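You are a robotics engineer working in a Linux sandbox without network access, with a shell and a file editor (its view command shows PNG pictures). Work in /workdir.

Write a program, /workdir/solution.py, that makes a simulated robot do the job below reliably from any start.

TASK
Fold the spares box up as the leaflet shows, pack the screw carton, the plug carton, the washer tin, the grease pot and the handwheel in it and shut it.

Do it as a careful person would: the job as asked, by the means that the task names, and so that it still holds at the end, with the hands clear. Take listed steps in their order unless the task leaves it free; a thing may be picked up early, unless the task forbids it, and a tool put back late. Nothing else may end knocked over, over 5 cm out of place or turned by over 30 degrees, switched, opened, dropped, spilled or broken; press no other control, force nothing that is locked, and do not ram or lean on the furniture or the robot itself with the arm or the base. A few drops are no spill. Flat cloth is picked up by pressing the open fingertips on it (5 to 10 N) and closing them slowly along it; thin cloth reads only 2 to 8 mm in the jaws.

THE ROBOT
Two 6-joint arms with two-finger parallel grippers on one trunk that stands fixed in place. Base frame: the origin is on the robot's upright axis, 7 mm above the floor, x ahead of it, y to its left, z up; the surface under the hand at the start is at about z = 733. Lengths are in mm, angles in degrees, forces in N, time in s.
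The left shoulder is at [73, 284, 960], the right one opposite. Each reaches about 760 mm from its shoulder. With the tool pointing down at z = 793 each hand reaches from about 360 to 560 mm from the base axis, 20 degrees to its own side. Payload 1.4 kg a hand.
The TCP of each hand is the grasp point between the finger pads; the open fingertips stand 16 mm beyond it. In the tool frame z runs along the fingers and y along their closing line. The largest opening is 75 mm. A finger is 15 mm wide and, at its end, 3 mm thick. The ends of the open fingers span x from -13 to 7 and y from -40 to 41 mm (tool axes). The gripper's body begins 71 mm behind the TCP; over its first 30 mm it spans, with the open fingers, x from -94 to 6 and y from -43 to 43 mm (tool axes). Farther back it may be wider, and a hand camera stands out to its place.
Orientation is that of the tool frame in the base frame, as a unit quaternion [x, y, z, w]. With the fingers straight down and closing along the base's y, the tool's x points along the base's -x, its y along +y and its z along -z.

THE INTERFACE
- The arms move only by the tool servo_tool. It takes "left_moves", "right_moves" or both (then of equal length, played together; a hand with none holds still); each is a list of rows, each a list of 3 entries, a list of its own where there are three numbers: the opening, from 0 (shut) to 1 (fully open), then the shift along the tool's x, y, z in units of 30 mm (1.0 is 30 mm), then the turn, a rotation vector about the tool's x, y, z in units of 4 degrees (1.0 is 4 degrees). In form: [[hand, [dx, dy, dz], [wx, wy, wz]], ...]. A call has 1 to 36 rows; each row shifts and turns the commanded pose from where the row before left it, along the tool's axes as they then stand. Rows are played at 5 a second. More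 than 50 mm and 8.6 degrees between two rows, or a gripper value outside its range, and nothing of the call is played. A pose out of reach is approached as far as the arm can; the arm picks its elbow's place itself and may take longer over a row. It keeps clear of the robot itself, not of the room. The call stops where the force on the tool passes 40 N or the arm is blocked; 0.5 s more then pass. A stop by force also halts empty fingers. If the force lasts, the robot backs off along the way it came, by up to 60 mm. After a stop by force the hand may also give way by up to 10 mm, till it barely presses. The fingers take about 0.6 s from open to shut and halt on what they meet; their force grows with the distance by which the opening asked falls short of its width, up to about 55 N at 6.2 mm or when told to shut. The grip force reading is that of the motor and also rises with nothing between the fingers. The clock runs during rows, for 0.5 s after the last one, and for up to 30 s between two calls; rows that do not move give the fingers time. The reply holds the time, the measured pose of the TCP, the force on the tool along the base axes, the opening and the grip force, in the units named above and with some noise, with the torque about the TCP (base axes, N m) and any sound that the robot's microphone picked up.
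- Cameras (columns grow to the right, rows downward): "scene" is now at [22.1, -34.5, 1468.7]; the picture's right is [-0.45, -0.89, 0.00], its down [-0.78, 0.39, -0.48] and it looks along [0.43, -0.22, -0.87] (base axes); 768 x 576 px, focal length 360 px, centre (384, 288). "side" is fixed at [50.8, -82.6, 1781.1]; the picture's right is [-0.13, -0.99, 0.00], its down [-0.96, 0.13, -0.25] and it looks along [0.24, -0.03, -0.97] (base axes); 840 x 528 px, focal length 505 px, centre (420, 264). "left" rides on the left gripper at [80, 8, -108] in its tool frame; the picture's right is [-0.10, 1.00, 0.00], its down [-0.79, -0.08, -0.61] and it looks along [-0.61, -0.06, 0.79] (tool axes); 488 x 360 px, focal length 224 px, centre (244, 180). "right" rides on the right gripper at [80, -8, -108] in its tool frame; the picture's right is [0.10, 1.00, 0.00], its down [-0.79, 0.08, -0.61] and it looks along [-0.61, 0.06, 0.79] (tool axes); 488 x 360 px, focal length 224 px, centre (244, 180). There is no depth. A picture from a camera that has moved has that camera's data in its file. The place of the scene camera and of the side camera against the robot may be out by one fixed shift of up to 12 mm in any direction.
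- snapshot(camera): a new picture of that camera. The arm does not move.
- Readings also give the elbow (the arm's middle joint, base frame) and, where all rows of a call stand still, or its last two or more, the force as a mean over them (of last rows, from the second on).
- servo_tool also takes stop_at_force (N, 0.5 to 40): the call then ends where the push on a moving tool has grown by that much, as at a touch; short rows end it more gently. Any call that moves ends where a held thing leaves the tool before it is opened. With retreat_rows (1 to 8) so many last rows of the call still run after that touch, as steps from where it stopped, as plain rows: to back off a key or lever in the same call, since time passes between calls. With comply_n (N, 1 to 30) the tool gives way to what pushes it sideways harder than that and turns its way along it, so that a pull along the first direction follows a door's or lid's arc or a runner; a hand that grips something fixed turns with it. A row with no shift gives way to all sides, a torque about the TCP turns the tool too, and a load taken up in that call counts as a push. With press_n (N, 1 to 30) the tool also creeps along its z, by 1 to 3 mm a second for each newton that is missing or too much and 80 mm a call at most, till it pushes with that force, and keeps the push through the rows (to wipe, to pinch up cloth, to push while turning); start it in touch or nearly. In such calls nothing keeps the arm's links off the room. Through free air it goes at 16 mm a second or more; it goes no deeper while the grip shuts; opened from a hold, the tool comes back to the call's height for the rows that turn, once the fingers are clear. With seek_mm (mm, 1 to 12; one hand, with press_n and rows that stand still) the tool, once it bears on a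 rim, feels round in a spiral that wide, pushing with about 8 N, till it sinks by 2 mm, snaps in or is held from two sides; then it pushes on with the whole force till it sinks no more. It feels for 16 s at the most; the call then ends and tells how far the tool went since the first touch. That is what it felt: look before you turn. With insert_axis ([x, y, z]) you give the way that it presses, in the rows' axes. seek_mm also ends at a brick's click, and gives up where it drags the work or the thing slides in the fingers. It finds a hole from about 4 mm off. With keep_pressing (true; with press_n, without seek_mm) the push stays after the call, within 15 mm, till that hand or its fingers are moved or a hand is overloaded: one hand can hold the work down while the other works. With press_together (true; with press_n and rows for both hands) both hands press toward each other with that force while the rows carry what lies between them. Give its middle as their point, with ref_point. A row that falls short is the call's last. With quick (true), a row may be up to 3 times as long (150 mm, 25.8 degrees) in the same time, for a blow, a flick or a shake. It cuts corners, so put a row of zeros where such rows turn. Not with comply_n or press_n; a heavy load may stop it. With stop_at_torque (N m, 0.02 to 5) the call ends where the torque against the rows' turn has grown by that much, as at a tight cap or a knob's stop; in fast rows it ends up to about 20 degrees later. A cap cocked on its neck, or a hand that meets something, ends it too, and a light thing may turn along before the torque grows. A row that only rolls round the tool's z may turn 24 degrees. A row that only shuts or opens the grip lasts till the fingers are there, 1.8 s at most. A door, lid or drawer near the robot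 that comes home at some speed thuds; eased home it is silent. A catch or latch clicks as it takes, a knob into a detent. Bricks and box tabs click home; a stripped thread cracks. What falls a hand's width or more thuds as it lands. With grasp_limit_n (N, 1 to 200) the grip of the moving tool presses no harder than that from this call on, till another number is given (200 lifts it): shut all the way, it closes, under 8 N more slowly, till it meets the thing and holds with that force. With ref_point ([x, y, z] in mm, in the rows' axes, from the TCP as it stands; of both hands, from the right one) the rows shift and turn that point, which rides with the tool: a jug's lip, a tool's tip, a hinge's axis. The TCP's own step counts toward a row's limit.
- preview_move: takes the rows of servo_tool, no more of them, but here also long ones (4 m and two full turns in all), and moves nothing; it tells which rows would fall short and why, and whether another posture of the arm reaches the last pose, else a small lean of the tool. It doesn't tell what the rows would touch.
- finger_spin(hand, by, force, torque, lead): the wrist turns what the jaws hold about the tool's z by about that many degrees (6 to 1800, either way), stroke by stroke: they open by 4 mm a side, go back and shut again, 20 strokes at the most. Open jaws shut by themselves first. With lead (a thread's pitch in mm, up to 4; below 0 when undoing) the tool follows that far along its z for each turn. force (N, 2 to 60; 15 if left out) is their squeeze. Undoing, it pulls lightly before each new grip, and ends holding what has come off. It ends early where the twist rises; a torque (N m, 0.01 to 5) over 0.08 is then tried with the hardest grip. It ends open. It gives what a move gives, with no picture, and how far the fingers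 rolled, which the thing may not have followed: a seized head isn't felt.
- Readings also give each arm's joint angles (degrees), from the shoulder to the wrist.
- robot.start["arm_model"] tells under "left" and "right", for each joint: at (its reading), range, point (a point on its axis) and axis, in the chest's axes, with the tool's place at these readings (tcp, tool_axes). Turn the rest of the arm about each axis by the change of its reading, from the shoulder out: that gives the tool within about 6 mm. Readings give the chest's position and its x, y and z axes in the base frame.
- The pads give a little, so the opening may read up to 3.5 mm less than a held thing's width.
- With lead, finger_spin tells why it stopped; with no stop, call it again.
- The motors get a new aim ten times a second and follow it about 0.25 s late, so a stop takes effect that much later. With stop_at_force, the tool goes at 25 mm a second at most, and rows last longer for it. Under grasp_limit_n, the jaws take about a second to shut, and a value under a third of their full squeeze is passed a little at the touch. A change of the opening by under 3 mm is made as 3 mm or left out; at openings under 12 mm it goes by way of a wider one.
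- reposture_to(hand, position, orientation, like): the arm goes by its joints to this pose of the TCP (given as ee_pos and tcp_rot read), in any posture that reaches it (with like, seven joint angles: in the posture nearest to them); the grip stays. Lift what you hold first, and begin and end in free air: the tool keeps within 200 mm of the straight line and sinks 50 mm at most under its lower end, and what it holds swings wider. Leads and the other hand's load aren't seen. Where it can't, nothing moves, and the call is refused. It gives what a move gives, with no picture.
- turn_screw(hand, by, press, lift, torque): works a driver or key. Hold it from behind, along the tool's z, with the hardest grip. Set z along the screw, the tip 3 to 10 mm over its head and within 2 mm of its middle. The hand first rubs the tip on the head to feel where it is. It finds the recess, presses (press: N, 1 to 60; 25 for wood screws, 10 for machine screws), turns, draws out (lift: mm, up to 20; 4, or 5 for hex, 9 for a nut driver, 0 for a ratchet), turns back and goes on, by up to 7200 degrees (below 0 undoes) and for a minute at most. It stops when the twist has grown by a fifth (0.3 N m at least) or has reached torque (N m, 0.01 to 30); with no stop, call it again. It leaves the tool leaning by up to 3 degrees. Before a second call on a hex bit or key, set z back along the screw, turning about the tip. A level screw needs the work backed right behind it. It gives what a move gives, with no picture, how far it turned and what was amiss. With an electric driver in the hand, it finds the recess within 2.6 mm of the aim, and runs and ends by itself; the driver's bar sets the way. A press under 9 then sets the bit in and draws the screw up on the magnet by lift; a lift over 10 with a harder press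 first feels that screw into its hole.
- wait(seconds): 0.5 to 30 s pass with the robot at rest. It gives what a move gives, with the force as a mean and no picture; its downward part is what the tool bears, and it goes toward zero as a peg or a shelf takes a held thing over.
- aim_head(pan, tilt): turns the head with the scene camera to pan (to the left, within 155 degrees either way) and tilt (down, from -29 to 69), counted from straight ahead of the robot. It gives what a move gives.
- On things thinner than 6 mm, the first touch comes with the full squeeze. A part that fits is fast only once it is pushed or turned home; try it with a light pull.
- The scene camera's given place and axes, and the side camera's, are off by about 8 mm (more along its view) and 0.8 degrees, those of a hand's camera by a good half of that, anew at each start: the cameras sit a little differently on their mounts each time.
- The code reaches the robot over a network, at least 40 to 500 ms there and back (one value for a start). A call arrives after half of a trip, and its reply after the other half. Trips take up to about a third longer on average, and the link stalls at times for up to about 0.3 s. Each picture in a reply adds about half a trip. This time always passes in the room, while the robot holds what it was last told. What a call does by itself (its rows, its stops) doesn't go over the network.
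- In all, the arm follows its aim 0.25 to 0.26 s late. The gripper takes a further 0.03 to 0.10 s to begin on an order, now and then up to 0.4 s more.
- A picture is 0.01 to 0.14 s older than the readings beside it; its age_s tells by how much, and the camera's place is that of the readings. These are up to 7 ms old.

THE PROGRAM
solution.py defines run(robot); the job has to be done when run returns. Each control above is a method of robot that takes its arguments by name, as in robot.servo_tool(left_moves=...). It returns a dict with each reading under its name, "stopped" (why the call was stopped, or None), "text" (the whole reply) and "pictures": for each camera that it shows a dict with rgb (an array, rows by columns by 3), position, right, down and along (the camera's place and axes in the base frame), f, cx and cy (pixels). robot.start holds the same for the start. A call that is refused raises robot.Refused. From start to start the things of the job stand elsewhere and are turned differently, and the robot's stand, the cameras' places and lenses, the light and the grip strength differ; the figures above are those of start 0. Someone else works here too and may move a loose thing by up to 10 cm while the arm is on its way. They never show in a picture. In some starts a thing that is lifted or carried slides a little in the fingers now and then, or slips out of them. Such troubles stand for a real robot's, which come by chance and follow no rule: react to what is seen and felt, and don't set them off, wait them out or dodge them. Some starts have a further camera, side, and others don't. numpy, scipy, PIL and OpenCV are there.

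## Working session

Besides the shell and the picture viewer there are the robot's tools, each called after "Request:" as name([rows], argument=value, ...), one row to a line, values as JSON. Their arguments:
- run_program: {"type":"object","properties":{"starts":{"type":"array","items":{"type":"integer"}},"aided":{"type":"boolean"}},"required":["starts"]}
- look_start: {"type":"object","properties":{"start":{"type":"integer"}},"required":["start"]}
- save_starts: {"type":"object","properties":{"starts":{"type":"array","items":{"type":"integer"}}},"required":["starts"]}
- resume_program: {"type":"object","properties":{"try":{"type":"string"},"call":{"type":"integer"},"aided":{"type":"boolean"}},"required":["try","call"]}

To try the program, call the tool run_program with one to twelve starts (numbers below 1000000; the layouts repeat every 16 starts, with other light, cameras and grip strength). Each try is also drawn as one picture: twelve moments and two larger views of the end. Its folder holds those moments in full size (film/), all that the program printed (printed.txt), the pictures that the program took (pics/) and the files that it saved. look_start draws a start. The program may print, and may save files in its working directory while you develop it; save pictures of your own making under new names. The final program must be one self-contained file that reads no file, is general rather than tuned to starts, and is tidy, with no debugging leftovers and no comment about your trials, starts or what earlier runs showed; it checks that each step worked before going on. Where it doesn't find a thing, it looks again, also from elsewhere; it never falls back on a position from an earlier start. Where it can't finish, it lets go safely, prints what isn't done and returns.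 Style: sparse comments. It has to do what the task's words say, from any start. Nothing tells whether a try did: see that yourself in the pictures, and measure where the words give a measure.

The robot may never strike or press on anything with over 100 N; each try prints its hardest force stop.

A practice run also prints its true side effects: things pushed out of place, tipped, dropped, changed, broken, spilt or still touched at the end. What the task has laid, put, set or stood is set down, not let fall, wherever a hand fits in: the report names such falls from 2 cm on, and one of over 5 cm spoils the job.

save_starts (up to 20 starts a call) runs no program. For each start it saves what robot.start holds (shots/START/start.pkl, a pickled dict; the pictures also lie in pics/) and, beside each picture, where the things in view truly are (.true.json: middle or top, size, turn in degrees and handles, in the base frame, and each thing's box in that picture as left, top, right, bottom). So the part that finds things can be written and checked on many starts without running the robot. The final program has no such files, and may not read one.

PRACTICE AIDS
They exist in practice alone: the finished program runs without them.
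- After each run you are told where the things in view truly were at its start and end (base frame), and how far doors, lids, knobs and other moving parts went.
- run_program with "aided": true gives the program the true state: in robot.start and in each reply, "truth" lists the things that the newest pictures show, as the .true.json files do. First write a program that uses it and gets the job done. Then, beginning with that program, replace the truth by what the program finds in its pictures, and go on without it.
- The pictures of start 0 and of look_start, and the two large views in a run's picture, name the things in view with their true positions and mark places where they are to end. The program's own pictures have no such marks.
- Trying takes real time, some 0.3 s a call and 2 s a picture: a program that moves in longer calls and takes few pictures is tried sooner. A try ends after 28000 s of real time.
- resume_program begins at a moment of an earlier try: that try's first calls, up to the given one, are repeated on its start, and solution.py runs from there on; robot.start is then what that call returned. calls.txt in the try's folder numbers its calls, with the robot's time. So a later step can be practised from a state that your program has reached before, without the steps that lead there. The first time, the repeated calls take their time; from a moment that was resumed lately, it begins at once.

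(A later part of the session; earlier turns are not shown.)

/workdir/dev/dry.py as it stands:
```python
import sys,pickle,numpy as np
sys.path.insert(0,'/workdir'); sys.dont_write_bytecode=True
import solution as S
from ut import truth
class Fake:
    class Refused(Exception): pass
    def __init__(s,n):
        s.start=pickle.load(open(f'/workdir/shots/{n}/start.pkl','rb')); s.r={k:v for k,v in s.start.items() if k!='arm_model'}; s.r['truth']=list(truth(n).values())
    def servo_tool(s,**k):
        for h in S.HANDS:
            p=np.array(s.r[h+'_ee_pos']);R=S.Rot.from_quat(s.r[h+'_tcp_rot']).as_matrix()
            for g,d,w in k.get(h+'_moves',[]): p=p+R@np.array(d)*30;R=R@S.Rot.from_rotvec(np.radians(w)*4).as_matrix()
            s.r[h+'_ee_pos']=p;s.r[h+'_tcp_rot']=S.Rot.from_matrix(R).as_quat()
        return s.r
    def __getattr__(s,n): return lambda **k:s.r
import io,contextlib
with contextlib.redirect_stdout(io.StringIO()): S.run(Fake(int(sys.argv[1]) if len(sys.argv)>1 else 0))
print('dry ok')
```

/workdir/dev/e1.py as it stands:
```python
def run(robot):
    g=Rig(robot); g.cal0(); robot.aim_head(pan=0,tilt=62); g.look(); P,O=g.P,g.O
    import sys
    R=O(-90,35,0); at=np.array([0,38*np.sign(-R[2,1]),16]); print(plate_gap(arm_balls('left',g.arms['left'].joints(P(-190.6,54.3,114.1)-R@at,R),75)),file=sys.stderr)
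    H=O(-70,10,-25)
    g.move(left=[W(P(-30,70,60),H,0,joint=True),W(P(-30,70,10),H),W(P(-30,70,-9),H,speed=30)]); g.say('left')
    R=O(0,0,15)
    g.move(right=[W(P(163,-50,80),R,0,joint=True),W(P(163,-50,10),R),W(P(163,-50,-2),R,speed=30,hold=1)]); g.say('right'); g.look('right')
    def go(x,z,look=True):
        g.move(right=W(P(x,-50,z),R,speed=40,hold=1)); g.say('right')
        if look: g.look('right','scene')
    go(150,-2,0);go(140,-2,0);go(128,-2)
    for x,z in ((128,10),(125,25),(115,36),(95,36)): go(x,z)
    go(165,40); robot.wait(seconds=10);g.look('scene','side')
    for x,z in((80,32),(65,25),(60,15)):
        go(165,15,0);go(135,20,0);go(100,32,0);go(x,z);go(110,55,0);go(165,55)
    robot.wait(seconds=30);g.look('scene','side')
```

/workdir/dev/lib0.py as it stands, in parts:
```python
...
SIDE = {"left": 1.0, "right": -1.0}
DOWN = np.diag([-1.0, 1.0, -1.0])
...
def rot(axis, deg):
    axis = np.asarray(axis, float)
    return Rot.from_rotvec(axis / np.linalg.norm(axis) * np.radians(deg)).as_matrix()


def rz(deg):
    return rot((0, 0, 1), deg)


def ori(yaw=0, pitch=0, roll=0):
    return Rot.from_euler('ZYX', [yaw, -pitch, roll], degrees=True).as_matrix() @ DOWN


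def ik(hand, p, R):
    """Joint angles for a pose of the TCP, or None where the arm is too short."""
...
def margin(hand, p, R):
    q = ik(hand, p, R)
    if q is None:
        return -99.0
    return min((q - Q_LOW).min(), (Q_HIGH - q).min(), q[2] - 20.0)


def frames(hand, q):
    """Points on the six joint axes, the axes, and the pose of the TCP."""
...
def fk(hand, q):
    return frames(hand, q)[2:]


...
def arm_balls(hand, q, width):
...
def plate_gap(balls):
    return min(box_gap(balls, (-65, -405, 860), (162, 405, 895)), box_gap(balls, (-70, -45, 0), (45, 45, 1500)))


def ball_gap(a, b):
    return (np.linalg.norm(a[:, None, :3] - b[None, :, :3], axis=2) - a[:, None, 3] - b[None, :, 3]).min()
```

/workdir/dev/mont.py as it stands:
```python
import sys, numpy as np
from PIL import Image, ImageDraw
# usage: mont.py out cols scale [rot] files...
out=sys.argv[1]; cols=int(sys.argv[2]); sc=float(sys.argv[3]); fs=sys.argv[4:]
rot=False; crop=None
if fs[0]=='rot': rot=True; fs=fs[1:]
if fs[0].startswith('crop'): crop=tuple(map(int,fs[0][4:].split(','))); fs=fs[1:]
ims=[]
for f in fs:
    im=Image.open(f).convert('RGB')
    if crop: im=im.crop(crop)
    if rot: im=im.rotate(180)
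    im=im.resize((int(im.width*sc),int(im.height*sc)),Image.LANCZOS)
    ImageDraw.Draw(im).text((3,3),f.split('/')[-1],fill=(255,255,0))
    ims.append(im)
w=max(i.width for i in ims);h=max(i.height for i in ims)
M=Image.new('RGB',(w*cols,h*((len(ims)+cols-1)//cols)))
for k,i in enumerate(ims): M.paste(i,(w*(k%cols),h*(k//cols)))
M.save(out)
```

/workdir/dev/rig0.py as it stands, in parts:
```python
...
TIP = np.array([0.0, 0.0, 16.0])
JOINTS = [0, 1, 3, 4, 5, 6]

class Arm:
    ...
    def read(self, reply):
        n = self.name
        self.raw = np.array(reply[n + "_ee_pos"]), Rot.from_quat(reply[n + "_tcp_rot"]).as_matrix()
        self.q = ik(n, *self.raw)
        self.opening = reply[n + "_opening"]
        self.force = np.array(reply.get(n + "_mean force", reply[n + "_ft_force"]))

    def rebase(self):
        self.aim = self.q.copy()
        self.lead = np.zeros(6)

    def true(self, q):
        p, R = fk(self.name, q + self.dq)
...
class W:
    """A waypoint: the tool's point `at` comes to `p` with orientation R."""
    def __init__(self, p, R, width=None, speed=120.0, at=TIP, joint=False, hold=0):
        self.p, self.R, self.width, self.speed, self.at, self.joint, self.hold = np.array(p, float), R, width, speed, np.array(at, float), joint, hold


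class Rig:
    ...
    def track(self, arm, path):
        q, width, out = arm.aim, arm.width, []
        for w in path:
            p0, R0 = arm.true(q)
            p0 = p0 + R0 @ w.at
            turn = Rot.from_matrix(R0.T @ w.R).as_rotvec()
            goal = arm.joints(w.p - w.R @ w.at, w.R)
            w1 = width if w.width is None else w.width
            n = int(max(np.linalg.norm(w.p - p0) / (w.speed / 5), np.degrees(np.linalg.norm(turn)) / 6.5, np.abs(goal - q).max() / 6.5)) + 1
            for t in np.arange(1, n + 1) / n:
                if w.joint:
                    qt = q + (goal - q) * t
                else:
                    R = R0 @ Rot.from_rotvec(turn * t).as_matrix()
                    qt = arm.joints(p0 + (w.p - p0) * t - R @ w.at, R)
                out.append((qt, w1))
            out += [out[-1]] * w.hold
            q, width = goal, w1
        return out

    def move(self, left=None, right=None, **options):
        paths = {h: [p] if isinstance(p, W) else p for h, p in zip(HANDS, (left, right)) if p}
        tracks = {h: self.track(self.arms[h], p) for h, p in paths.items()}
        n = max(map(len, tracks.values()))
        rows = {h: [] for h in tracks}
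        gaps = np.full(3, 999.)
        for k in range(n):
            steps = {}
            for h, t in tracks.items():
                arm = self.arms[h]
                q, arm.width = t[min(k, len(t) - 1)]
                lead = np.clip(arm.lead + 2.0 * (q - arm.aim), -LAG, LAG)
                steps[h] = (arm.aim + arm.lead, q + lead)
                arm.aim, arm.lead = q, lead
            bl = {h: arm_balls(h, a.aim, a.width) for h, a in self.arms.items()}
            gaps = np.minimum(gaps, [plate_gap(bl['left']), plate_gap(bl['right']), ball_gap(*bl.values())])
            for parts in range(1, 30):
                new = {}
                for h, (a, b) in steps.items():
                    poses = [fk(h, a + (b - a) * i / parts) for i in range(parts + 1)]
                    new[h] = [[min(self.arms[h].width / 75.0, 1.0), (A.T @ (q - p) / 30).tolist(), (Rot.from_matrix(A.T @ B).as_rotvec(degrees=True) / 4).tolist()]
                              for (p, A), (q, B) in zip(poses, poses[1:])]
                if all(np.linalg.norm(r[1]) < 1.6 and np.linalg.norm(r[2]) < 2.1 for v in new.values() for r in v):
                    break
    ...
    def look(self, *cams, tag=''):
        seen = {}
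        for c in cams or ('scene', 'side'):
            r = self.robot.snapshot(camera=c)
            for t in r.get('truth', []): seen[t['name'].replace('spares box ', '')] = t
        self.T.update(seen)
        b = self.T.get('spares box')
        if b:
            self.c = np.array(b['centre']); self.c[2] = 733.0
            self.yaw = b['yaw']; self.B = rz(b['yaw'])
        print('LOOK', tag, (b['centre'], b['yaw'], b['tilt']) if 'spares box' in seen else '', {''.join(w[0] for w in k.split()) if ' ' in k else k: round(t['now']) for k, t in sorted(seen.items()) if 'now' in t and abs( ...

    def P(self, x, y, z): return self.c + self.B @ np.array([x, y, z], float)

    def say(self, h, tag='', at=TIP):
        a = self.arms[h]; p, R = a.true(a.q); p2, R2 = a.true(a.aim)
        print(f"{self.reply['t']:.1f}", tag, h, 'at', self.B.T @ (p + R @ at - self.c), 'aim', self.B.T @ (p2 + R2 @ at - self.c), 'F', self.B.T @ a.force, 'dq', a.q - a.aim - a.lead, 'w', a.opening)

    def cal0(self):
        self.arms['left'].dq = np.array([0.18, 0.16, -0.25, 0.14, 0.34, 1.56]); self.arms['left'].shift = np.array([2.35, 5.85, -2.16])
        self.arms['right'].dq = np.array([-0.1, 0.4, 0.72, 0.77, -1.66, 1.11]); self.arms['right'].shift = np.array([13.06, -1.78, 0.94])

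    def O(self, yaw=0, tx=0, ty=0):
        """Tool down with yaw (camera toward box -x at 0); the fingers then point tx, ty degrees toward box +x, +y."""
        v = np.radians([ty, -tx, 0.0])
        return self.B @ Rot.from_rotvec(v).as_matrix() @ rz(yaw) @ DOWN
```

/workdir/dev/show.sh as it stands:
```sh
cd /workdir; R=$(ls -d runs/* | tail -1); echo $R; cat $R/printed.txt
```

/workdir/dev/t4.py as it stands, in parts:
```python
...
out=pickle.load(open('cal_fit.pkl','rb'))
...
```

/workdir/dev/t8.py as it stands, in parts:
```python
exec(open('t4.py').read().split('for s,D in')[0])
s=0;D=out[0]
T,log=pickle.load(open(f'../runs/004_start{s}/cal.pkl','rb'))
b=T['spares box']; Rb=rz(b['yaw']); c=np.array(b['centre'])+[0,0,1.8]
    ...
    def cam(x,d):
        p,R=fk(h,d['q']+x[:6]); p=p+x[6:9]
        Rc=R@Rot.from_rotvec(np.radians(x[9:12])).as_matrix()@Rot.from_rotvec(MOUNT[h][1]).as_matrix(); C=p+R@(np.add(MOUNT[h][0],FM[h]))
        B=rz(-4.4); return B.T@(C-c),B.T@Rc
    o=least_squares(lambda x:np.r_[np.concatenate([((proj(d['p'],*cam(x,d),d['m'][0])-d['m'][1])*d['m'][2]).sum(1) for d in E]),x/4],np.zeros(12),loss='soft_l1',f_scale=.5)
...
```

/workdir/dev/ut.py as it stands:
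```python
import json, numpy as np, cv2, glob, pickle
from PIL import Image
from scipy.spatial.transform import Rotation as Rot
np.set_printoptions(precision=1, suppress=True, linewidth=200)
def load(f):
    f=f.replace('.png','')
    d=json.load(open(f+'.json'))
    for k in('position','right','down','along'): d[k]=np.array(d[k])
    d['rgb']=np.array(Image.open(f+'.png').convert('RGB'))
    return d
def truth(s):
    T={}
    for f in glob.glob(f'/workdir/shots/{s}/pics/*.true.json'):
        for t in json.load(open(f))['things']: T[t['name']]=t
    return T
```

View /workdir/v/a.png

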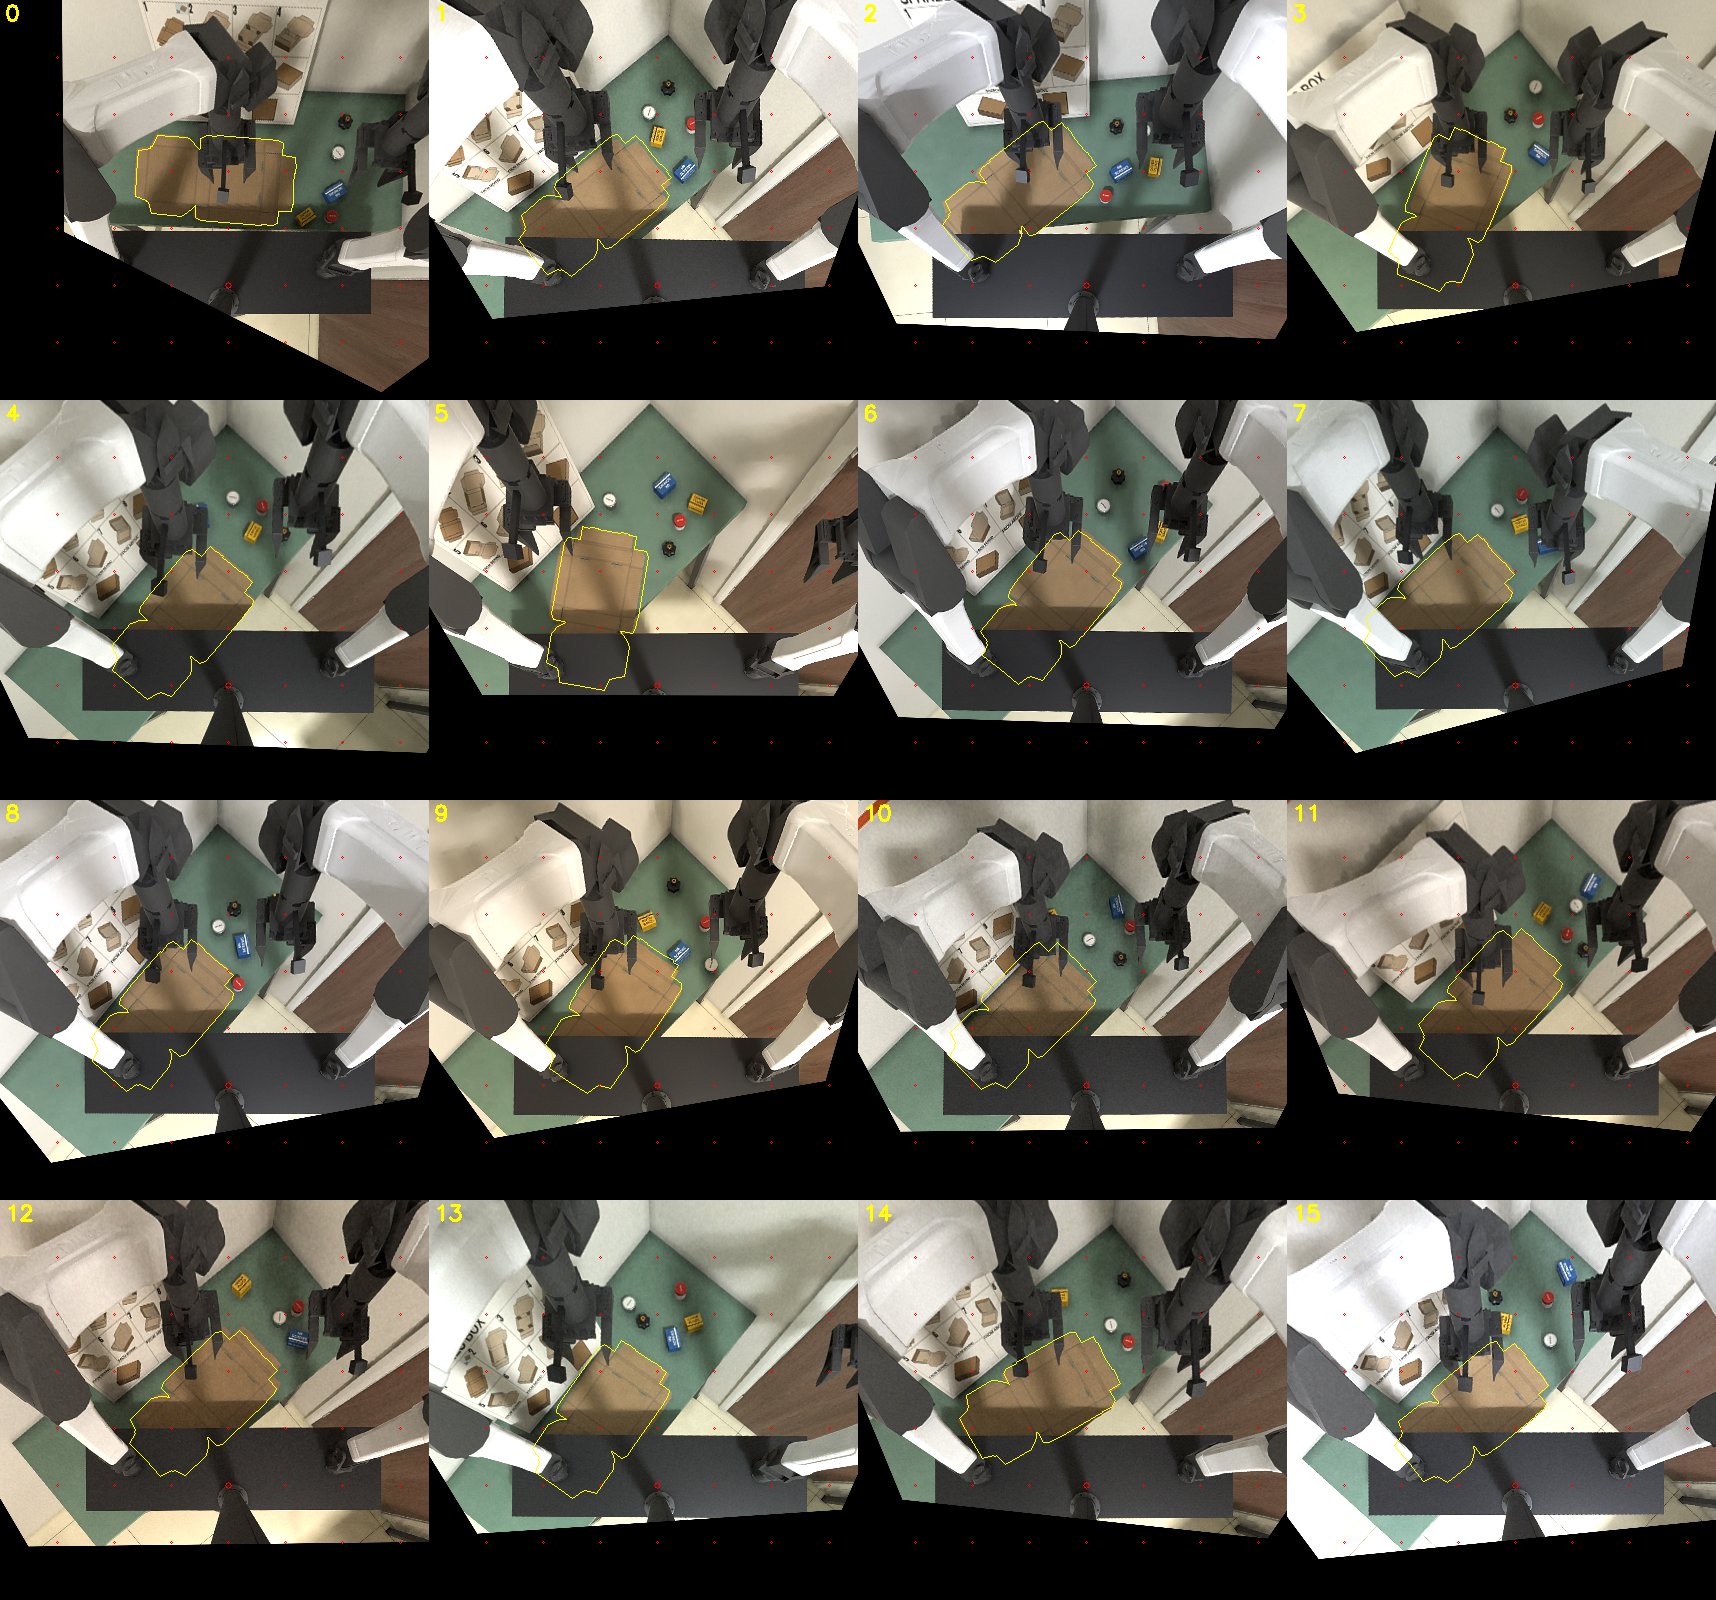

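```bash
cd /workdir/dev; python3 - <<'EOF'
s=open('rig0.py').read()
s=s.replace("ball_gap(*bl.values())])","ball_gap(*bl.values()), min(((594+(b[:,2]-733)*.407-b[:,0])*.926-b[:,3]).min() for b in bl.values())])").replace("np.full(3, 999.)","np.full(4, 999.)")
open('rig0.py','w').write(s)
s=open('e1.py').read()
s=s.replace("R=O(0,0,15)","R=O(80,-10,0)").replace("R=O(-90,35,0); at","#")
open('e1.py','w').write(s)
EOF
cat lib0.py rig0.py e1.py > ../solution.py; python3 dry.py 2>&1 | tail -4; rm ../v/a.png
```

```text
  File "/workdir/solution.py", line 148, in joints
    if q is None: raise RuntimeError(f'{self.name} out of reach {p}')
                  ^^^^^^^^^^^^^^^^^^^^^^^^^^^^^^^^^^^^^^^^^^^^^^^^^^^
RuntimeError: right out of reach [529.9 -98.4 828.8]
```

```bash
cd /workdir/dev; python3 - <<'EOF'
from lib0 import *
# max radius from J1 axis for tip at table height, by tilt (outward +) and camera direction
for z in (740,800):
  for yaw in (0,90):
    print(z,yaw,[(t,[f([r for r in range(120,800,5) if margin('right',np.array([60+r,-300,z])-R@[0,0,16],R)>3] or [0]) for f in(min,max)]) for t in(-30,-20,-10,0,15,30,45,60) for R in[rot((0,1,0),-t)@rz(yaw)@DOWN]])
EOF
sed -i 's/R=O(80,-10,0)/R=O(80,-5,10)/; s/P(163,-50,80)/P(150,-50,60)/' e1.py; cat lib0.py rig0.py e1.py > ../solution.py; python3 dry.py 2>&1 | tail -4
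```

```text
740 0 [(-30, [120, 340]), (-20, [120, 395]), (-10, [120, 445]), (0, [120, 485]), (15, [135, 555]), (30, [210, 620]), (45, [270, 680]), (60, [355, 730])]
740 90 [(-30, [120, 370]), (-20, [120, 430]), (-10, [120, 485]), (0, [120, 530]), (15, [175, 595]), (30, [240, 660]), (45, [285, 710]), (60, [120, 745])]
800 0 [(-30, [120, 315]), (-20, [120, 375]), (-10, [120, 430]), (0, [120, 480]), (15, [120, 545]), (30, [165, 615]), (45, [255, 680]), (60, [320, 730])]
800 90 [(-30, [120, 340]), (-20, [120, 405]), (-10, [120, 470]), (0, [120, 520]), (15, [120, 590]), (30, [215, 655]), (45, [290, 710]), (60, [340, 750])]
dry ok
```

Request:
run_program(starts=[0], aided=true)

```text
start 0: the program ran to its end; ended at 108 s after 62 calls; force stops 0; side effects: spares is still touched; pk leaflet is still touched; picture: runs/007_start0/film.png
truly, at the start (base frame, mm): spares box middle [368.0, -37.0, 734.0], turned -4.0 degrees; screw carton middle [322.0, -375.0, 744.0], turned 122.0 degrees; spares box inside top [368.0, -36.0, 736.0], turned -4.0 degrees; plug carton middle [238.0, -275.0, 744.0], turned -54.0 degrees; washer tin middle [456.0, -385.0, 743.0], turned 40.0 degrees; grease pot middle [239.0, -363.0, 745.0], turned 86.0 degrees; handwheel middle [570.0, -415.0, 745.0], turned -75.0 degrees; spares box left side middle [242.0, -28.0, 734.0], turned to 0.0 degrees (shut 90.0, open 0.0); spares box left back ear middle [251.0, 88.0, 734.0], turned to 0.0 degrees (shut 90.0, open 0.0); spares box left front ear middle [233.0, -145.0, 734.0], turned to -0.0 degrees (shut 90.0, open 0.0); spares box back wall middle [377.0, 79.0, 734.0], turned to -0.0 degrees (shut 90.0, open 0.0); spares box front wall middle [359.0, -153.0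, 734.0], turned to -0.0 degrees (shut 90.0, open 0.0); spares box inner wall middle [355.0, -208.0, 734.0], turned to 0.0 degrees (shut 90.0, open 0.0); spares box wall top middle [357.0, -181.0, 734.0], turned to -0.0 degrees (shut 90.0, open 0.0); spares box left lid wing middle [269.0, 201.0, 734.0], turned to 0.0 degrees (shut 90.0, open 0.0); spares box right side middle [494.0, -47.0, 734.0], turned to 0.0 degrees (shut 90.0, open 0.0)
truly, at the end (base frame, mm): spares box middle [368.0, -43.0, 734.0], turned -6.0 degrees; screw carton middle [322.0, -375.0, 744.0], turned 122.0 degrees; spares box inside top [368.0, -41.0, 736.0], turned -6.0 degrees; plug carton middle [238.0, -275.0, 744.0], turned -54.0 degrees; washer tin middle [456.0, -385.0, 743.0], turned 40.0 degrees; grease pot middle [239.0, -363.0, 745.0], turned 86.0 degrees; handwheel middle [570.0, -415.0, 745.0], turned -75.0 degrees; spares box back wall middle [380.0, 73.0, 734.0], turned to 0.0 degrees (shut 90.0, open 0.0); spares box right side middle [494.0, -56.0, 734.0], turned to 0.0 degrees (shut 90.0, open 0.0); spares box right front ear middle [482.0, -173.0, 734.0], turned to 0.0 degrees (shut 90.0, open 0.0); spares box left back ear middle [255.0, 85.0, 734.0], turned to 0.0 degrees (shut 90.0, open 0.0); spares box left side middle [243.0, -30.0, 734.0], turned to 0.0 degrees (shut 90.0, open 0.0); leaflet middle [636.0, -28.0, 881.0], turned -91.0 degrees; spares box lid middle [391.0, 183.0, 734.0], turned to -0.0 degrees (shut 90.0, open 0.0); spares box right back ear middle [505.0, 59.0, 734.0], turned to 0.0 degrees (shut 90.0, open 0.0); spares box left lid wing middle [276.0, 198.0, 734.0], turned to 0.0 degrees (shut 90.0, open 0.0)
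truly, parts that move: spares box left side turns from 90 (shut) to 0 (open) degrees: 0 at the start, 0 to 0 on the way, 0 at the end; spares box left back ear turns from 90 (shut) to 0 (open) degrees: 0 at the start, 0 to 0 on the way, 0 at the end; spares box left front ear turns from 90 (shut) to 0 (open) degrees: -0 at the start, -0 to -0 on the way, -0 at the end; spares box back wall turns from 90 (shut) to 0 (open) degrees: -0 at the start, -0 to -0 on the way, 0 at the end; spares box front wall turns from 90 (shut) to 0 (open) degrees: -0 at the start, -0 to -0 on the way, -0 at the end; spares box inner wall turns from 90 (shut) to 0 (open) degrees: 0 at the start, 0 to 0 on the way, 0 at the end; spares box wall top turns from 90 (shut) to 0 (open) degrees: -0 at the start, -0 to -0 on the way, -0 at the end; spares box left lid wing turns from 90 (shut) to 0 (open) degrees: 0 at the start, 0 to 0 on the way, 0 at the end
  1.8] dq [ 0.4 -1.  -1.3  0.5  0.3  0.3] w 0.0
   ! None {'the right forearm leant on something, up to 4 N': ''}
41.7  right at [134.5 -49.5  17.1] aim [135. -50.  20.] F [ 3.9  1.3 -1.4] dq [-0.3  1.5 -1.4  0.9  0.3 -0.1] w 0.0
43.6  right at [ 98.4 -49.   30.2] aim [100. -50.  32.] F [ 3.2  0.8 -0.2] dq [-0.2  1.  -0.6  0.5  0.1 -0. ] w 0.0
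45.1  right at [ 79.5 -49.5  31.2] aim [ 80. -50.  32.] F [ 4.4  2.1 -0.6] dq [-0.3  1.1 -1.   0.8  0.1 -0.2] w 0.0
LOOK  ([366.0, -41.0, 734.0], -6.0, 0) {}
47.5  right at [110.  -51.1  55.5] aim [110. -50.  55.] F [-5.3 -2.3  0.1] dq [ 0.1 -0.7  0.4 -0.2  0.2  0.1] w 0.0
49.8  right at [162.7 -50.5  56.3] aim [165. -50.  55.] F [-5.  -2.4 -0.7] dq [ 0.3 -1.8  2.5 -1.2  0.3  0.2] w 0.0
LOOK  ([367.0, -41.0, 734.0], -6.0, 0) {}
52.4  right at [169.3 -46.1  22.1] aim [165. -50.  15.] F [-0.9 -0.7  1.5] dq [ 0.3 -1.8 -0.  -0.4  0.2  0.2] w 0.0
54.1  right at [134.3 -50.1  17.3] aim [135. -50.  20.] F [2.8 1.9 0.1] dq [-0.3  1.2 -0.8  0.5  0.2 -0.3] w 0.0
56.0  right at [100.3 -49.4  30.1] aim [100. -50.  32.] F [ 3.3  1.9 -0.4] dq [-0.3  1.6 -1.7  1.2  0.2 -0.3] w 0.0
57.9  right at [ 63.8 -50.9  23.3] aim [ 65. -50.  25.] F [ 2.7  1.2 -0.9] dq [-0.4  0.9 -0.5  0.6 -0.  -0.4] w 0.0
LOOK  ([367.0, -42.0, 734.0], -6.0, 0) {}
60.7  right at [107.8 -50.6  55.5] aim [110. -50.  55.] F [-1.4 -1.4  0. ] dq [ 0.3 -1.4  1.8 -1.1  0.3  0.2] w 0.0
63.0  right at [164.1 -50.2  57.4] aim [165. -50.  55.] F [-5.8 -2.1  0.2] dq [ 0.3 -1.8  2.1 -1.2  0.3  0.1] w 0.0
LOOK  ([367.0, -42.0, 734.0], -6.0, 0) {}
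   ! None {'the right forearm leant on something, up to 6 N': ''}
65.4  right at [169.1 -47.   20.1] aim [165. -50.  15.] F [3.9 2.4 0.8] dq [ 0.3 -1.3 -0.6  0.   0.3  0.1] w 0.0
   ! None {'the right forearm leant on something, up to 5 N': ''}
67.1  right at [134.9 -48.8  18.2] aim [135. -50.  20.] F [3.8 2.2 0.1] dq [-0.2  1.4 -1.5  1.   0.2 -0.3] w 0.0
69.0  right at [ 99.1 -50.4  30.6] aim [100. -50.  32.] F [ 3.3  1.  -0.9] dq [-0.4  1.1 -1.   1.   0.2 -0.5] w 0.0
71.0  right at [ 57.5 -49.9  12.8] aim [ 60. -50.  15.] F [0.7 1.2 0.2] dq [-0.2  0.7  0.1 -0.  -0.1 -0.3] w 0.0
LOOK  ([367.0, -42.0, 734.0], -6.0, 0) {}
74.2  right at [108.5 -50.5  55.1] aim [110. -50.  55.] F [-3.2 -2.   0.4] dq [ 0.2 -1.3  1.7 -1.1  0.1  0.2] w 0.0
76.5  right at [163.9 -51.   57.6] aim [165. -50.  55.] F [-5.4 -2.5  0.2] dq [ 0.2 -1.1  0.8 -0.1  0.2  0. ] w 0.0
LOOK  ([367.0, -42.0, 734.0], -6.0, 0) {}
LOOK  ([368.0, -43.0, 734.0], -6.0, 0) {}
```

```bash
cd /workdir; sh dev/show.sh | head -22; R=$(ls -d runs/* | tail -1); python3 dev/mont.py v/a.png 4 .8 $(ls $R/pics/*_right.png | sed -n '2,9p')
```

```text
runs/007_start0
LOOK  ([368.0, -37.0, 734.0], -4.0, 0) {}
6.7  left at [-28.6  70.3   2.5] aim [-30.  70.  -9.] F [-3.7  2.7 11.8] dq [-0.  -2.5 -1.2  3.2  0.1  0.2] w 0.0
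   ! None {'the right forearm leant on something, up to 9 N': ''}
11.8  right at [165.8 -47.5   6.6] aim [163. -50.  -2.] F [-3.  -1.2  1.3] dq [ 0.4 -2.6  1.4 -0.8  0.5  0. ] w 0.0
LOOK  ([368.0, -38.0, 734.0], -4.0, 0) {}
   ! None {'the right forearm leant on something, up to 4 N': ''}
13.3  right at [155.7 -46.9  -1.3] aim [150. -50.  -2.] F [4.8 1.7 0.2] dq [-0.3  0.2  0.1 -1.3  0.3 -0.7] w 0.0
14.6  right at [154.3 -47.1  -1.2] aim [140. -50.  -2.] F [ 4.9  0.8 -0.7] dq [-0.7  0.5 -0.5 -2.3  0.6 -1.2] w 0.0
15.9  right at [151.2 -46.2   0.3] aim [128. -50.  -2.] F [6. 2. 0.] dq [-0.9  0.6 -1.2 -3.3  1.3 -1.3] w 0.0
LOOK  ([366.0, -40.0, 734.0], -5.0, 0) {}
17.7  right at [128.4 -53.5   7.1] aim [128. -50.  10.] F [ 2.5  2.4 -1.6] dq [-0.1  0.9 -0.1 -0.7  0.3 -0.2] w 0.0
LOOK  ([365.0, -40.0, 734.0], -6.0, 0) {}
19.5  right at [126.  -52.4  21.8] aim [125. -50.  25.] F [3.8 1.3 0.3] dq [-0.2  1.  -0.3 -0.8  0.3 -0.3] w 0.0
LOOK  ([366.0, -40.0, 734.0], -6.0, 0) {}
21.3  right at [115.1 -49.1  33.5] aim [115. -50.  36.] F [ 2.6  1.6 -0.3] dq [-0.3  1.3 -1.1  0.2  0.2 -0.4] w 0.0
LOOK  ([366.0, -40.0, 734.0], -6.0, 0) {}
23.3  right at [ 94.8 -49.9  34. ] aim [ 95. -50.  36.] F [ 3.6  0.8 -0.6] dq [-0.3  1.4 -1.3  1.1  0.2 -0.5] w 0.0
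LOOK  ([366.0, -41.0, 734.0], -6.0, 0) {}
26.6  right at [164.3 -48.2  42.3] aim [165. -50.  40.] F [-7.9 -3.7 -0.7] dq [ 0.4 -0.9  0.3 -0.2  0.2  0.3] w 0.0
LOOK  ([366.0, -41.0, 734.0], -6.0, 0) {}
LOOK  ([366.0, -41.0, 734.0], -6.0, 0) {}
```

View /workdir/v/a.png

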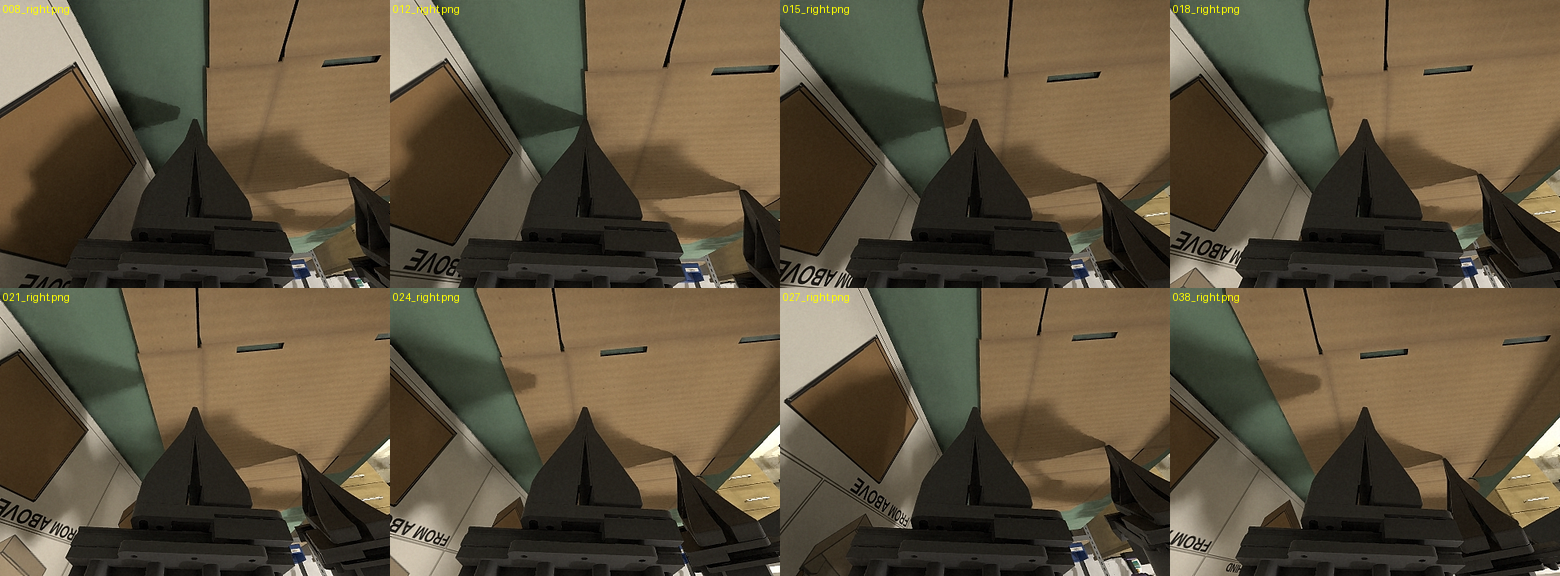

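```bash
cd /workdir/dev; sed -e 's/^s=0;D=out\[0\]/s=12;D=out[12]/' -e "s/^FM=.*/FM={'left':[5.9,.8,-9],'right':[-2.3,-2.2,10.5]}/" -e 's/rz(-4.4)/rz(44.3)/' t8.py > t8b.py; python3 t8b.py | grep -E 'left|right' > c12.txt; cat c12.txt
python3 - <<'EOF'
s=open('rig0.py').read()
s=s.replace("joint=False, hold=0):","joint=False, hold=0, push=(0,0,0)):\n        self.push=np.array(push,float)")
s=s.replace("""        self.aim = self.q.copy()
""","""        self.aim = self.q.copy()
        self.push = np.zeros(3)
        self.strain = np.zeros(6)
""")
s=s.replace("q, width, out = arm.aim, arm.width, []","q, width, push, out = arm.aim, arm.width, arm.push, []")
s=s.replace("np.abs(goal - q).max() / 6.5))","np.abs(goal - q).max() / 6.5, np.linalg.norm(w.push - push) / 4))")
s=s.replace("out.append((qt, w1))","""F = push + (w.push - push) * t
                points, axes, p, R = frames(arm.name, qt + arm.dq)
                out.append((qt, w1, F, np.degrees(np.cross(axes, p + R @ w.at - points) @ F / STIFF)))""")
s=s.replace("q, width = goal, w1","q, width, push = goal, w1, w.push")
s=s.replace("q, arm.width = t[","q, arm.width, arm.push, strain = t[")
s=s.replace("steps[h] = (arm.aim + arm.lead, q + lead)","steps[h] = (arm.aim + arm.lead + arm.strain, q + lead + strain)\n                arm.strain = strain")
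s=s.replace("2.0 * (q - arm.aim)","2.0 * (q - arm.aim)")
s=s.replace("JOINTS =","STIFF = np.array([80, 80, 80, 10, 10, 10]) * 1e3\nJOINTS =")
s=s.replace("'dq', a.q - a.aim - a.lead,","'dq', a.q - a.aim - a.lead - a.strain,")
s=s.replace("self.c[2] = 733.0","self.c[2] = self.z")
s=s.replace("594+(b[:,2]-733)*.407-b[:,0]","self.leaf[1]+(b[:,2]-self.z)*.407-b[:,:3]@rz(self.leaf[0])[:,0]")
L={l.split()[0]:eval(l[l.index('['):l.index(']')+1]) for l in open('c12.txt')}
s=s.replace("    def cal0(self):\n","    def cal12(self):\n        self.z=741.; self.leaf=(39,477)\n"+"".join(f"        self.arms['{h}'].dq=np.array({v[:6]}); self.arms['{h}'].shift=np.array({v[6:9]})\n" for h,v in L.items())+"\n    def cal0(self):\n        self.z=733.; self.leaf=(-1,570)\n")
open('rig0.py','w').write(s)
EOF
cat > e1.py <<'EOF'
def run(robot):
    g=Rig(robot); g.cal12(); g.look(); P,O=g.P,g.O
    g.move(right=W([300,-280,950],ori(40,0),joint=True))
    H=O(-90,0,-15); ha=[-6,0,16]
    g.move(left=[W(P(0,40,60),H,75,joint=True),W(P(0,40,10),H,at=ha),W(P(0,40,2),H,speed=30,at=ha),W(P(0,40,2),H,at=ha,push=[0,0,-5],hold=1)]); g.say('left',at=ha)
    g.move(left=W(P(35,40,2),H,at=ha,push=[0,0,-5],speed=40,hold=1)); g.say('left',at=ha); 
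    g.move(left=W(P(35,40,30),H,at=ha,speed=40,hold=1));g.look()
    g.move(left=[W(P(10,-20,10),H,at=ha),W(P(10,-20,2),H,speed=30,at=ha),W(P(10,-20,2),H,at=ha,push=[0,0,-20],hold=2)]); g.say('left',at=ha)
    for tilt,N in((0,4),(0,8),(20,4),(20,8),(45,8)):
        R=O(70,tilt,0) if 0 else O(-90,tilt,0)
        s=np.sign((g.B.T@R)[0,1])*-1; at=[0,38*s,16]
        def go(x,z,F=(0,0,0),look=False,**k):
            g.move(right=W(P(x,-20,z),R,75,at=at,push=g.B@F,hold=2,**dict(dict(speed=30),**k))); g.say('right',at=at)
            if look: g.look('right','left','scene')
        print('----',tilt,N)
        go(-160,20,speed=100);go(-160,0,(0,0,-2));go(-149,0,(1,0,-2));go(-150,0,(N,0,-1),1)
        go(-150,5,(N,0,0),1);go(-149,12,(N,0,1),1)
        if g.T['left side']['now']>3: break
    else: return
    for th in (25,40,60,90):
        a=np.radians(th);go(-101.5-48*np.cos(a),48*np.sin(a),(N*(90-th)/80,0,0),1)
    go(-170,60,look=1)
EOF
cat lib0.py rig0.py e1.py > ../solution.py; python3 dry.py 12 2>&1 | tail -4
```

```text
left [-0.36, 0.0, 1.82, -6.13, 1.29, 6.36, -16.67, 1.7, 6.29, 0.19, -0.28, -0.96] 0.6229135301893062
right [0.03, 0.6, -0.47, -2.75, 0.09, -1.07, -11.93, 2.02, 1.82, -0.37, -0.29, 1.34] 0.5340723663594744
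   gaps [101.3 -16.5  51.7 120. ]
   gaps [101.3 -21.4  50.5 120. ]
   gaps [101.3 -28.2  47.8 120. ]
dry ok
```

```bash
cd /workdir/dev; sed -i 's/(45,8)/(35,8)/; s/P(x,-20,z)/P(x,-50,z)/; s/P(10,-20,/P(30,-40,/g; s/else O(-90,tilt,0)/else O(90,tilt,0)/' e1.py; cat lib0.py rig0.py e1.py > ../solution.py; python3 dry.py 12 2>&1 | tail -4
```

```text
   gaps [ 96.4   2.8  67.3 100.7]
   gaps [ 96.4   3.2  66.4 100.7]
   gaps [ 96.4   4.2  64.  100.7]
dry ok
```

Request:
run_program(starts=[12], aided=true)

```text
start 12: the program crashed; ended at 22 s after 12 calls; force stops 0; side effects: spares is still touched; picture: runs/008_start12/film.png
truly, at the start (base frame, mm): spares box middle [340.0, 34.0, 742.0], turned 44.0 degrees; screw carton middle [490.0, -228.0, 752.0], turned -105.0 degrees; spares box inside top [339.0, 35.0, 744.0], turned 44.0 degrees; plug carton middle [673.0, -34.0, 752.0], turned -43.0 degrees; washer tin middle [559.0, -162.0, 751.0], turned 178.0 degrees; grease pot middle [594.0, -225.0, 753.0], turned -139.0 degrees; handwheel middle [603.0, 69.0, 753.0], turned 52.0 degrees; spares box back wall middle [259.0, 117.0, 742.0], turned to -0.0 degrees (shut 90.0, open 0.0); spares box left front ear middle [332.0, -138.0, 742.0], turned to -0.0 degrees (shut 90.0, open 0.0); spares box right side middle [430.0, 122.0, 742.0], turned to 0.0 degrees (shut 90.0, open 0.0); spares box right back ear middle [349.0, 205.0, 742.0], turned to 0.0 degrees (shut 90.0, open 0.0); leaflet middle [459.0, 287.0, 888.0], turned -51.0 degrees; spares box left side middle [250.0, -54.0, 742.0], turned to 0.0 degrees (shut 90.0, open 0.0); spares box left back ear middle [169.0, 29.0, 742.0], turned to 0.0 degrees (shut 90.0, open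 0.0); spares box front wall middle [421.0, -49.0, 742.0], turned to -0.0 degrees (shut 90.0, open 0.0); spares box lid middle [181.0, 196.0, 742.0], turned to 0.0 degrees (shut 90.0, open 0.0)
truly, at the end (base frame, mm): spares box middle [354.0, 44.0, 742.0], turned 45.0 degrees; screw carton middle [490.0, -228.0, 752.0], turned -105.0 degrees; spares box inside top [352.0, 46.0, 744.0], turned 45.0 degrees; plug carton middle [673.0, -34.0, 752.0], turned -43.0 degrees; washer tin middle [559.0, -162.0, 751.0], turned 178.0 degrees; grease pot middle [594.0, -225.0, 753.0], turned -139.0 degrees; handwheel middle [603.0, 69.0, 753.0], turned 52.0 degrees; spares box left side middle [264.0, -44.0, 742.0], turned to 0.0 degrees (shut 90.0, open 0.0); spares box left front ear middle [347.0, -128.0, 742.0], turned to 0.0 degrees (shut 90.0, open 0.0); spares box front wall middle [435.0, -38.0, 742.0], turned to 0.0 degrees (shut 90.0, open 0.0); spares box right side middle [443.0, 133.0, 742.0], turned to 0.0 degrees (shut 90.0, open 0.0); spares box wall top middle [455.0, -58.0, 742.0], turned to 0.0 degrees (shut 90.0, open 0.0); spares box right front ear middle [526.0, 50.0, 742.0], turned to 0.0 degrees (shut 90.0, open 0.0); spares box inner wall middle [474.0, -77.0, 742.0], turned to 0.0 degrees (shut 90.0, open 0.0); spares box back wall middle [272.0, 127.0, 742.0], turned to 0.0 degrees (shut 90.0, open 0.0); spares box left back ear middle [183.0, 38.0, 742.0], turned to 0.0 degrees (shut 90.0, open 0.0)
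truly, parts that move: spares box back wall turns from 90 (shut) to 0 (open) degrees: -0 at the start, -0 to -0 on the way, 0 at the end; spares box left front ear turns from 90 (shut) to 0 (open) degrees: -0 at the start, -0 to -0 on the way, 0 at the end; spares box right side turns from 90 (shut) to 0 (open) degrees: 0 at the start, 0 to 0 on the way, 0 at the end; spares box right back ear turns from 90 (shut) to 0 (open) degrees: 0 at the start, 0 to 0 on the way, 0 at the end; spares box left side turns from 90 (shut) to 0 (open) degrees: 0 at the start, 0 to 0 on the way, 0 at the end; spares box left back ear turns from 90 (shut) to 0 (open) degrees: 0 at the start, 0 to 0 on the way, 0 at the end; spares box front wall turns from 90 (shut) to 0 (open) degrees: -0 at the start, -0 to -0 on the way, 0 at the end; spares box lid turns from 90 (shut) to 0 (open) degrees: 0 at the start, 0 to 0 on the way, 0 at the end
LOOK  ([340.0, 34.0, 742.0], 44.0, 0) {}
7.0  left at [-1.3 41.9  5.2] aim [ 0. 40.  2.] F [ 1.5  0.4 10.2] dq [ 0.  -2.6 -1.1  0.5  0.3  0. ] w 75.0
9.0  left at [20.1 39.9  6.1] aim [35. 40.  2.] F [-3.5  1.3  7.3] dq [ 1.2 -2.5 -0.6  0.3 -2.2  1.2] w 74.8
LOOK  ([354.0, 44.0, 742.0], 45.0, 0) {}
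15.0  left at [ 26.8 -35.9   2.6] aim [ 30. -40.   2.] F [ 0.2  0.  23.7] dq [-0.  -7.1 -3.1 -2.  -0.2 -0.2] w 75.0
---- 0 4
19.2  right at [-162.4  -50.6   18.8] aim [-160.  -50.   20.] F [-0.8  0.   0.5] dq [-0.2 -0.5 -0.1  0.5 -0.1  0.6] w 75.0
21.2  right at [-162.1  -50.     0.1] aim [-160.  -50.    0.] F [-0.4  0.   4.1] dq [-0.1 -1.1 -0.5  1.1  0.4  0.6] w 75.0
   ! None {'right hand out of reach, approached as far as the arm can': 'row 2 (row 2: the arm would meet the other arm; short by 10.0 mm and 1.0 degrees)'}
Traceback (most recent call last):
  File "solution.py", line 283, in run
    go(-160,20,speed=100);go(-160,0,(0,0,-2));go(-149,0,(1,0,-2));go(-150,0,(N,0,-1),1)
                                              ~~^^^^^^^^^^^^^^^^^
  File "solution.py", line 280, in go
    g.move(right=W(P(x,-50,z),R,75,at=at,push=g.B@F,hold=2,**dict(dict(speed=30),**k))); g.say('right',at=at)
    ~~~~~~^^^^^^^^^^^^^^^^^^^^^^^^^^^^^^^^^^^^^^^^^^^^^^^^^^^^^^^^^^^^^^^^^^^^^^^^^^^^^
  File "solution.py", line 231, in move
    if not options: raise RuntimeError('stopped')
                    ^^^^^^^^^^^^^^^^^^^^^^^^^^^^^
RuntimeError: stopped
```

```bash
cd /workdir; sh dev/show.sh | head -22 | grep -v gaps; R=$(ls -d runs/* | tail -1); python3 dev/mont.py v/a.png 4 .8 $(ls $R/pics/*_right.png | sed -n '2p;5,6p;11,15p')
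```

```text
runs/008_start12
LOOK  ([340.0, 34.0, 742.0], 44.0, 0) {}
7.0  left at [-1.3 41.9  5.2] aim [ 0. 40.  2.] F [ 1.5  0.4 10.2] dq [ 0.  -2.6 -1.1  0.5  0.3  0. ] w 75.0
9.0  left at [20.1 39.9  6.1] aim [35. 40.  2.] F [-3.5  1.3  7.3] dq [ 1.2 -2.5 -0.6  0.3 -2.2  1.2] w 74.8
LOOK  ([354.0, 44.0, 742.0], 45.0, 0) {}
15.0  left at [ 26.8 -35.9   2.6] aim [ 30. -40.   2.] F [ 0.2  0.  23.7] dq [-0.  -7.1 -3.1 -2.  -0.2 -0.2] w 75.0
---- 0 4
19.2  right at [-162.4  -50.6   18.8] aim [-160.  -50.   20.] F [-0.8  0.   0.5] dq [-0.2 -0.5 -0.1  0.5 -0.1  0.6] w 75.0
21.2  right at [-162.1  -50.     0.1] aim [-160.  -50.    0.] F [-0.4  0.   4.1] dq [-0.1 -1.1 -0.5  1.1  0.4  0.6] w 75.0
   ! None {'right hand out of reach, approached as far as the arm can': 'row 2 (row 2: the arm would meet the other arm; short by 10.0 mm and 1.0 degrees)'}
Traceback (most recent call last):
  File "solution.py", line 283, in run
    go(-160,20,speed=100);go(-160,0,(0,0,-2));go(-149,0,(1,0,-2));go(-150,0,(N,0,-1),1)
                                              ~~^^^^^^^^^^^^^^^^^
  File "solution.py", line 280, in go
    g.move(right=W(P(x,-50,z),R,75,at=at,push=g.B@F,hold=2,**dict(dict(speed=30),**k))); g.say('right',at=at)
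    ~~~~~~^^^^^^^^^^^^^^^^^^^^^^^^^^^^^^^^^^^^^^^^^^^^^^^^^^^^^^^^^^^^^^^^^^^^^^^^^^^^^
  File "solution.py", line 231, in moveTraceback (most recent call last):
  File "/workdir/dev/mont.py", line 6, in <module>
    if fs[0]=='rot': rot=True; fs=fs[1:]
       ~~^^^
IndexError: list index out of range
```

```bash
cd /workdir/dev; cp e1.py e_lift.py; cat > e1.py <<'EOF'
def run(robot):
    g=Rig(robot); g.z=733.; g.leaf=(-1,570)
    rng=np.random.default_rng(1); log=[]
    def row(a,b): return [1,(a[1].T@(b[0]-a[0])/30).tolist(),(Rot.from_matrix(a[1].T@b[1]).as_rotvec(degrees=True)/4).tolist()]
    def rand(h,z0,z1):
        while 1:
            R=Rot.from_rotvec(np.r_[rng.normal(0,.4,2),0]+[0,-.2,0]).as_matrix()@ori(rng.uniform(-130,130)); p=np.array([rng.uniform(200,480),SIDE[h]*rng.uniform(-120,300),rng.uniform(z0,z1)])
            if margin(h,p,R)>8: return p,R
    def probe(h,other,n):
        k=0
        while k<n:
            p,R=rand(h,740,1000 if other is not None else 860); w=rng.choice([0,75.])
            f=(lambda b:ball_gap(b,other)) if other is not None else plate_gap
            d=rng.normal(size=3); d/=np.linalg.norm(d)
            if margin(h,p+d*140,R)<5: continue
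            b0=arm_balls(h,ik(h,p,R),w);b1=arm_balls(h,ik(h,p+d*140,R),w)
            if other is not None and (f(b0)<75 or f(b1)>0 or min(plate_gap(b0),plate_gap(b1))<10): continue
            if other is None and (f(b0)<35 or f(b1)>-30): continue
            a=g.arms[h]
            rows=[row(fk(h,a.aim+a.lead),(p,R))]+[row((p,R),(p+d*4,R))]*35
            rows=[[w/75,r[1],r[2]] for r in rows]
            try: t=robot.preview_move(**{h+'_moves':rows})['text']
            except robot.Refused as e: t='refused '+str(e)
            o=g.arms['left' if h=='right' else 'right']
            log.append(dict(h=h,p=p,R=R,d=d,w=w,t=t,oq=o.q.copy(),ow=o.opening,plate=other is None,mw=a.opening));k+=1
    home=lambda h,w=75:W([260,300*SIDE[h],1000],ori(0,0),w,joint=True)
    g.move(left=home('left'),right=home('right'))
    probe('left',None,50);probe('right',None,50)
    for h,o in(('left','right'),('right','left')):
        for i in range(7):
            while 1:
                p,R=rand(o,830,900); b=arm_balls(o,ik(o,p,R),75)
                if plate_gap(b)>50 and (b[:,0]+b[:,3]).max()<540 and abs(p[1])<100 and b[:,2].min()>800: break
            g.move(**{o:W(p,R,75*(i%2),at=[0,0,0],joint=True,hold=2),h:home(h,75*(i//2%2))})
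            probe(h,arm_balls(o,g.arms[o].q,75*(i%2)),25)
            g.move(**{o:home(o)})
            pickle.dump(log,open('prev.pkl','wb'))
EOF
cat lib0.py rig0.py e1.py > ../solution.py
```

```text
(no output)
```

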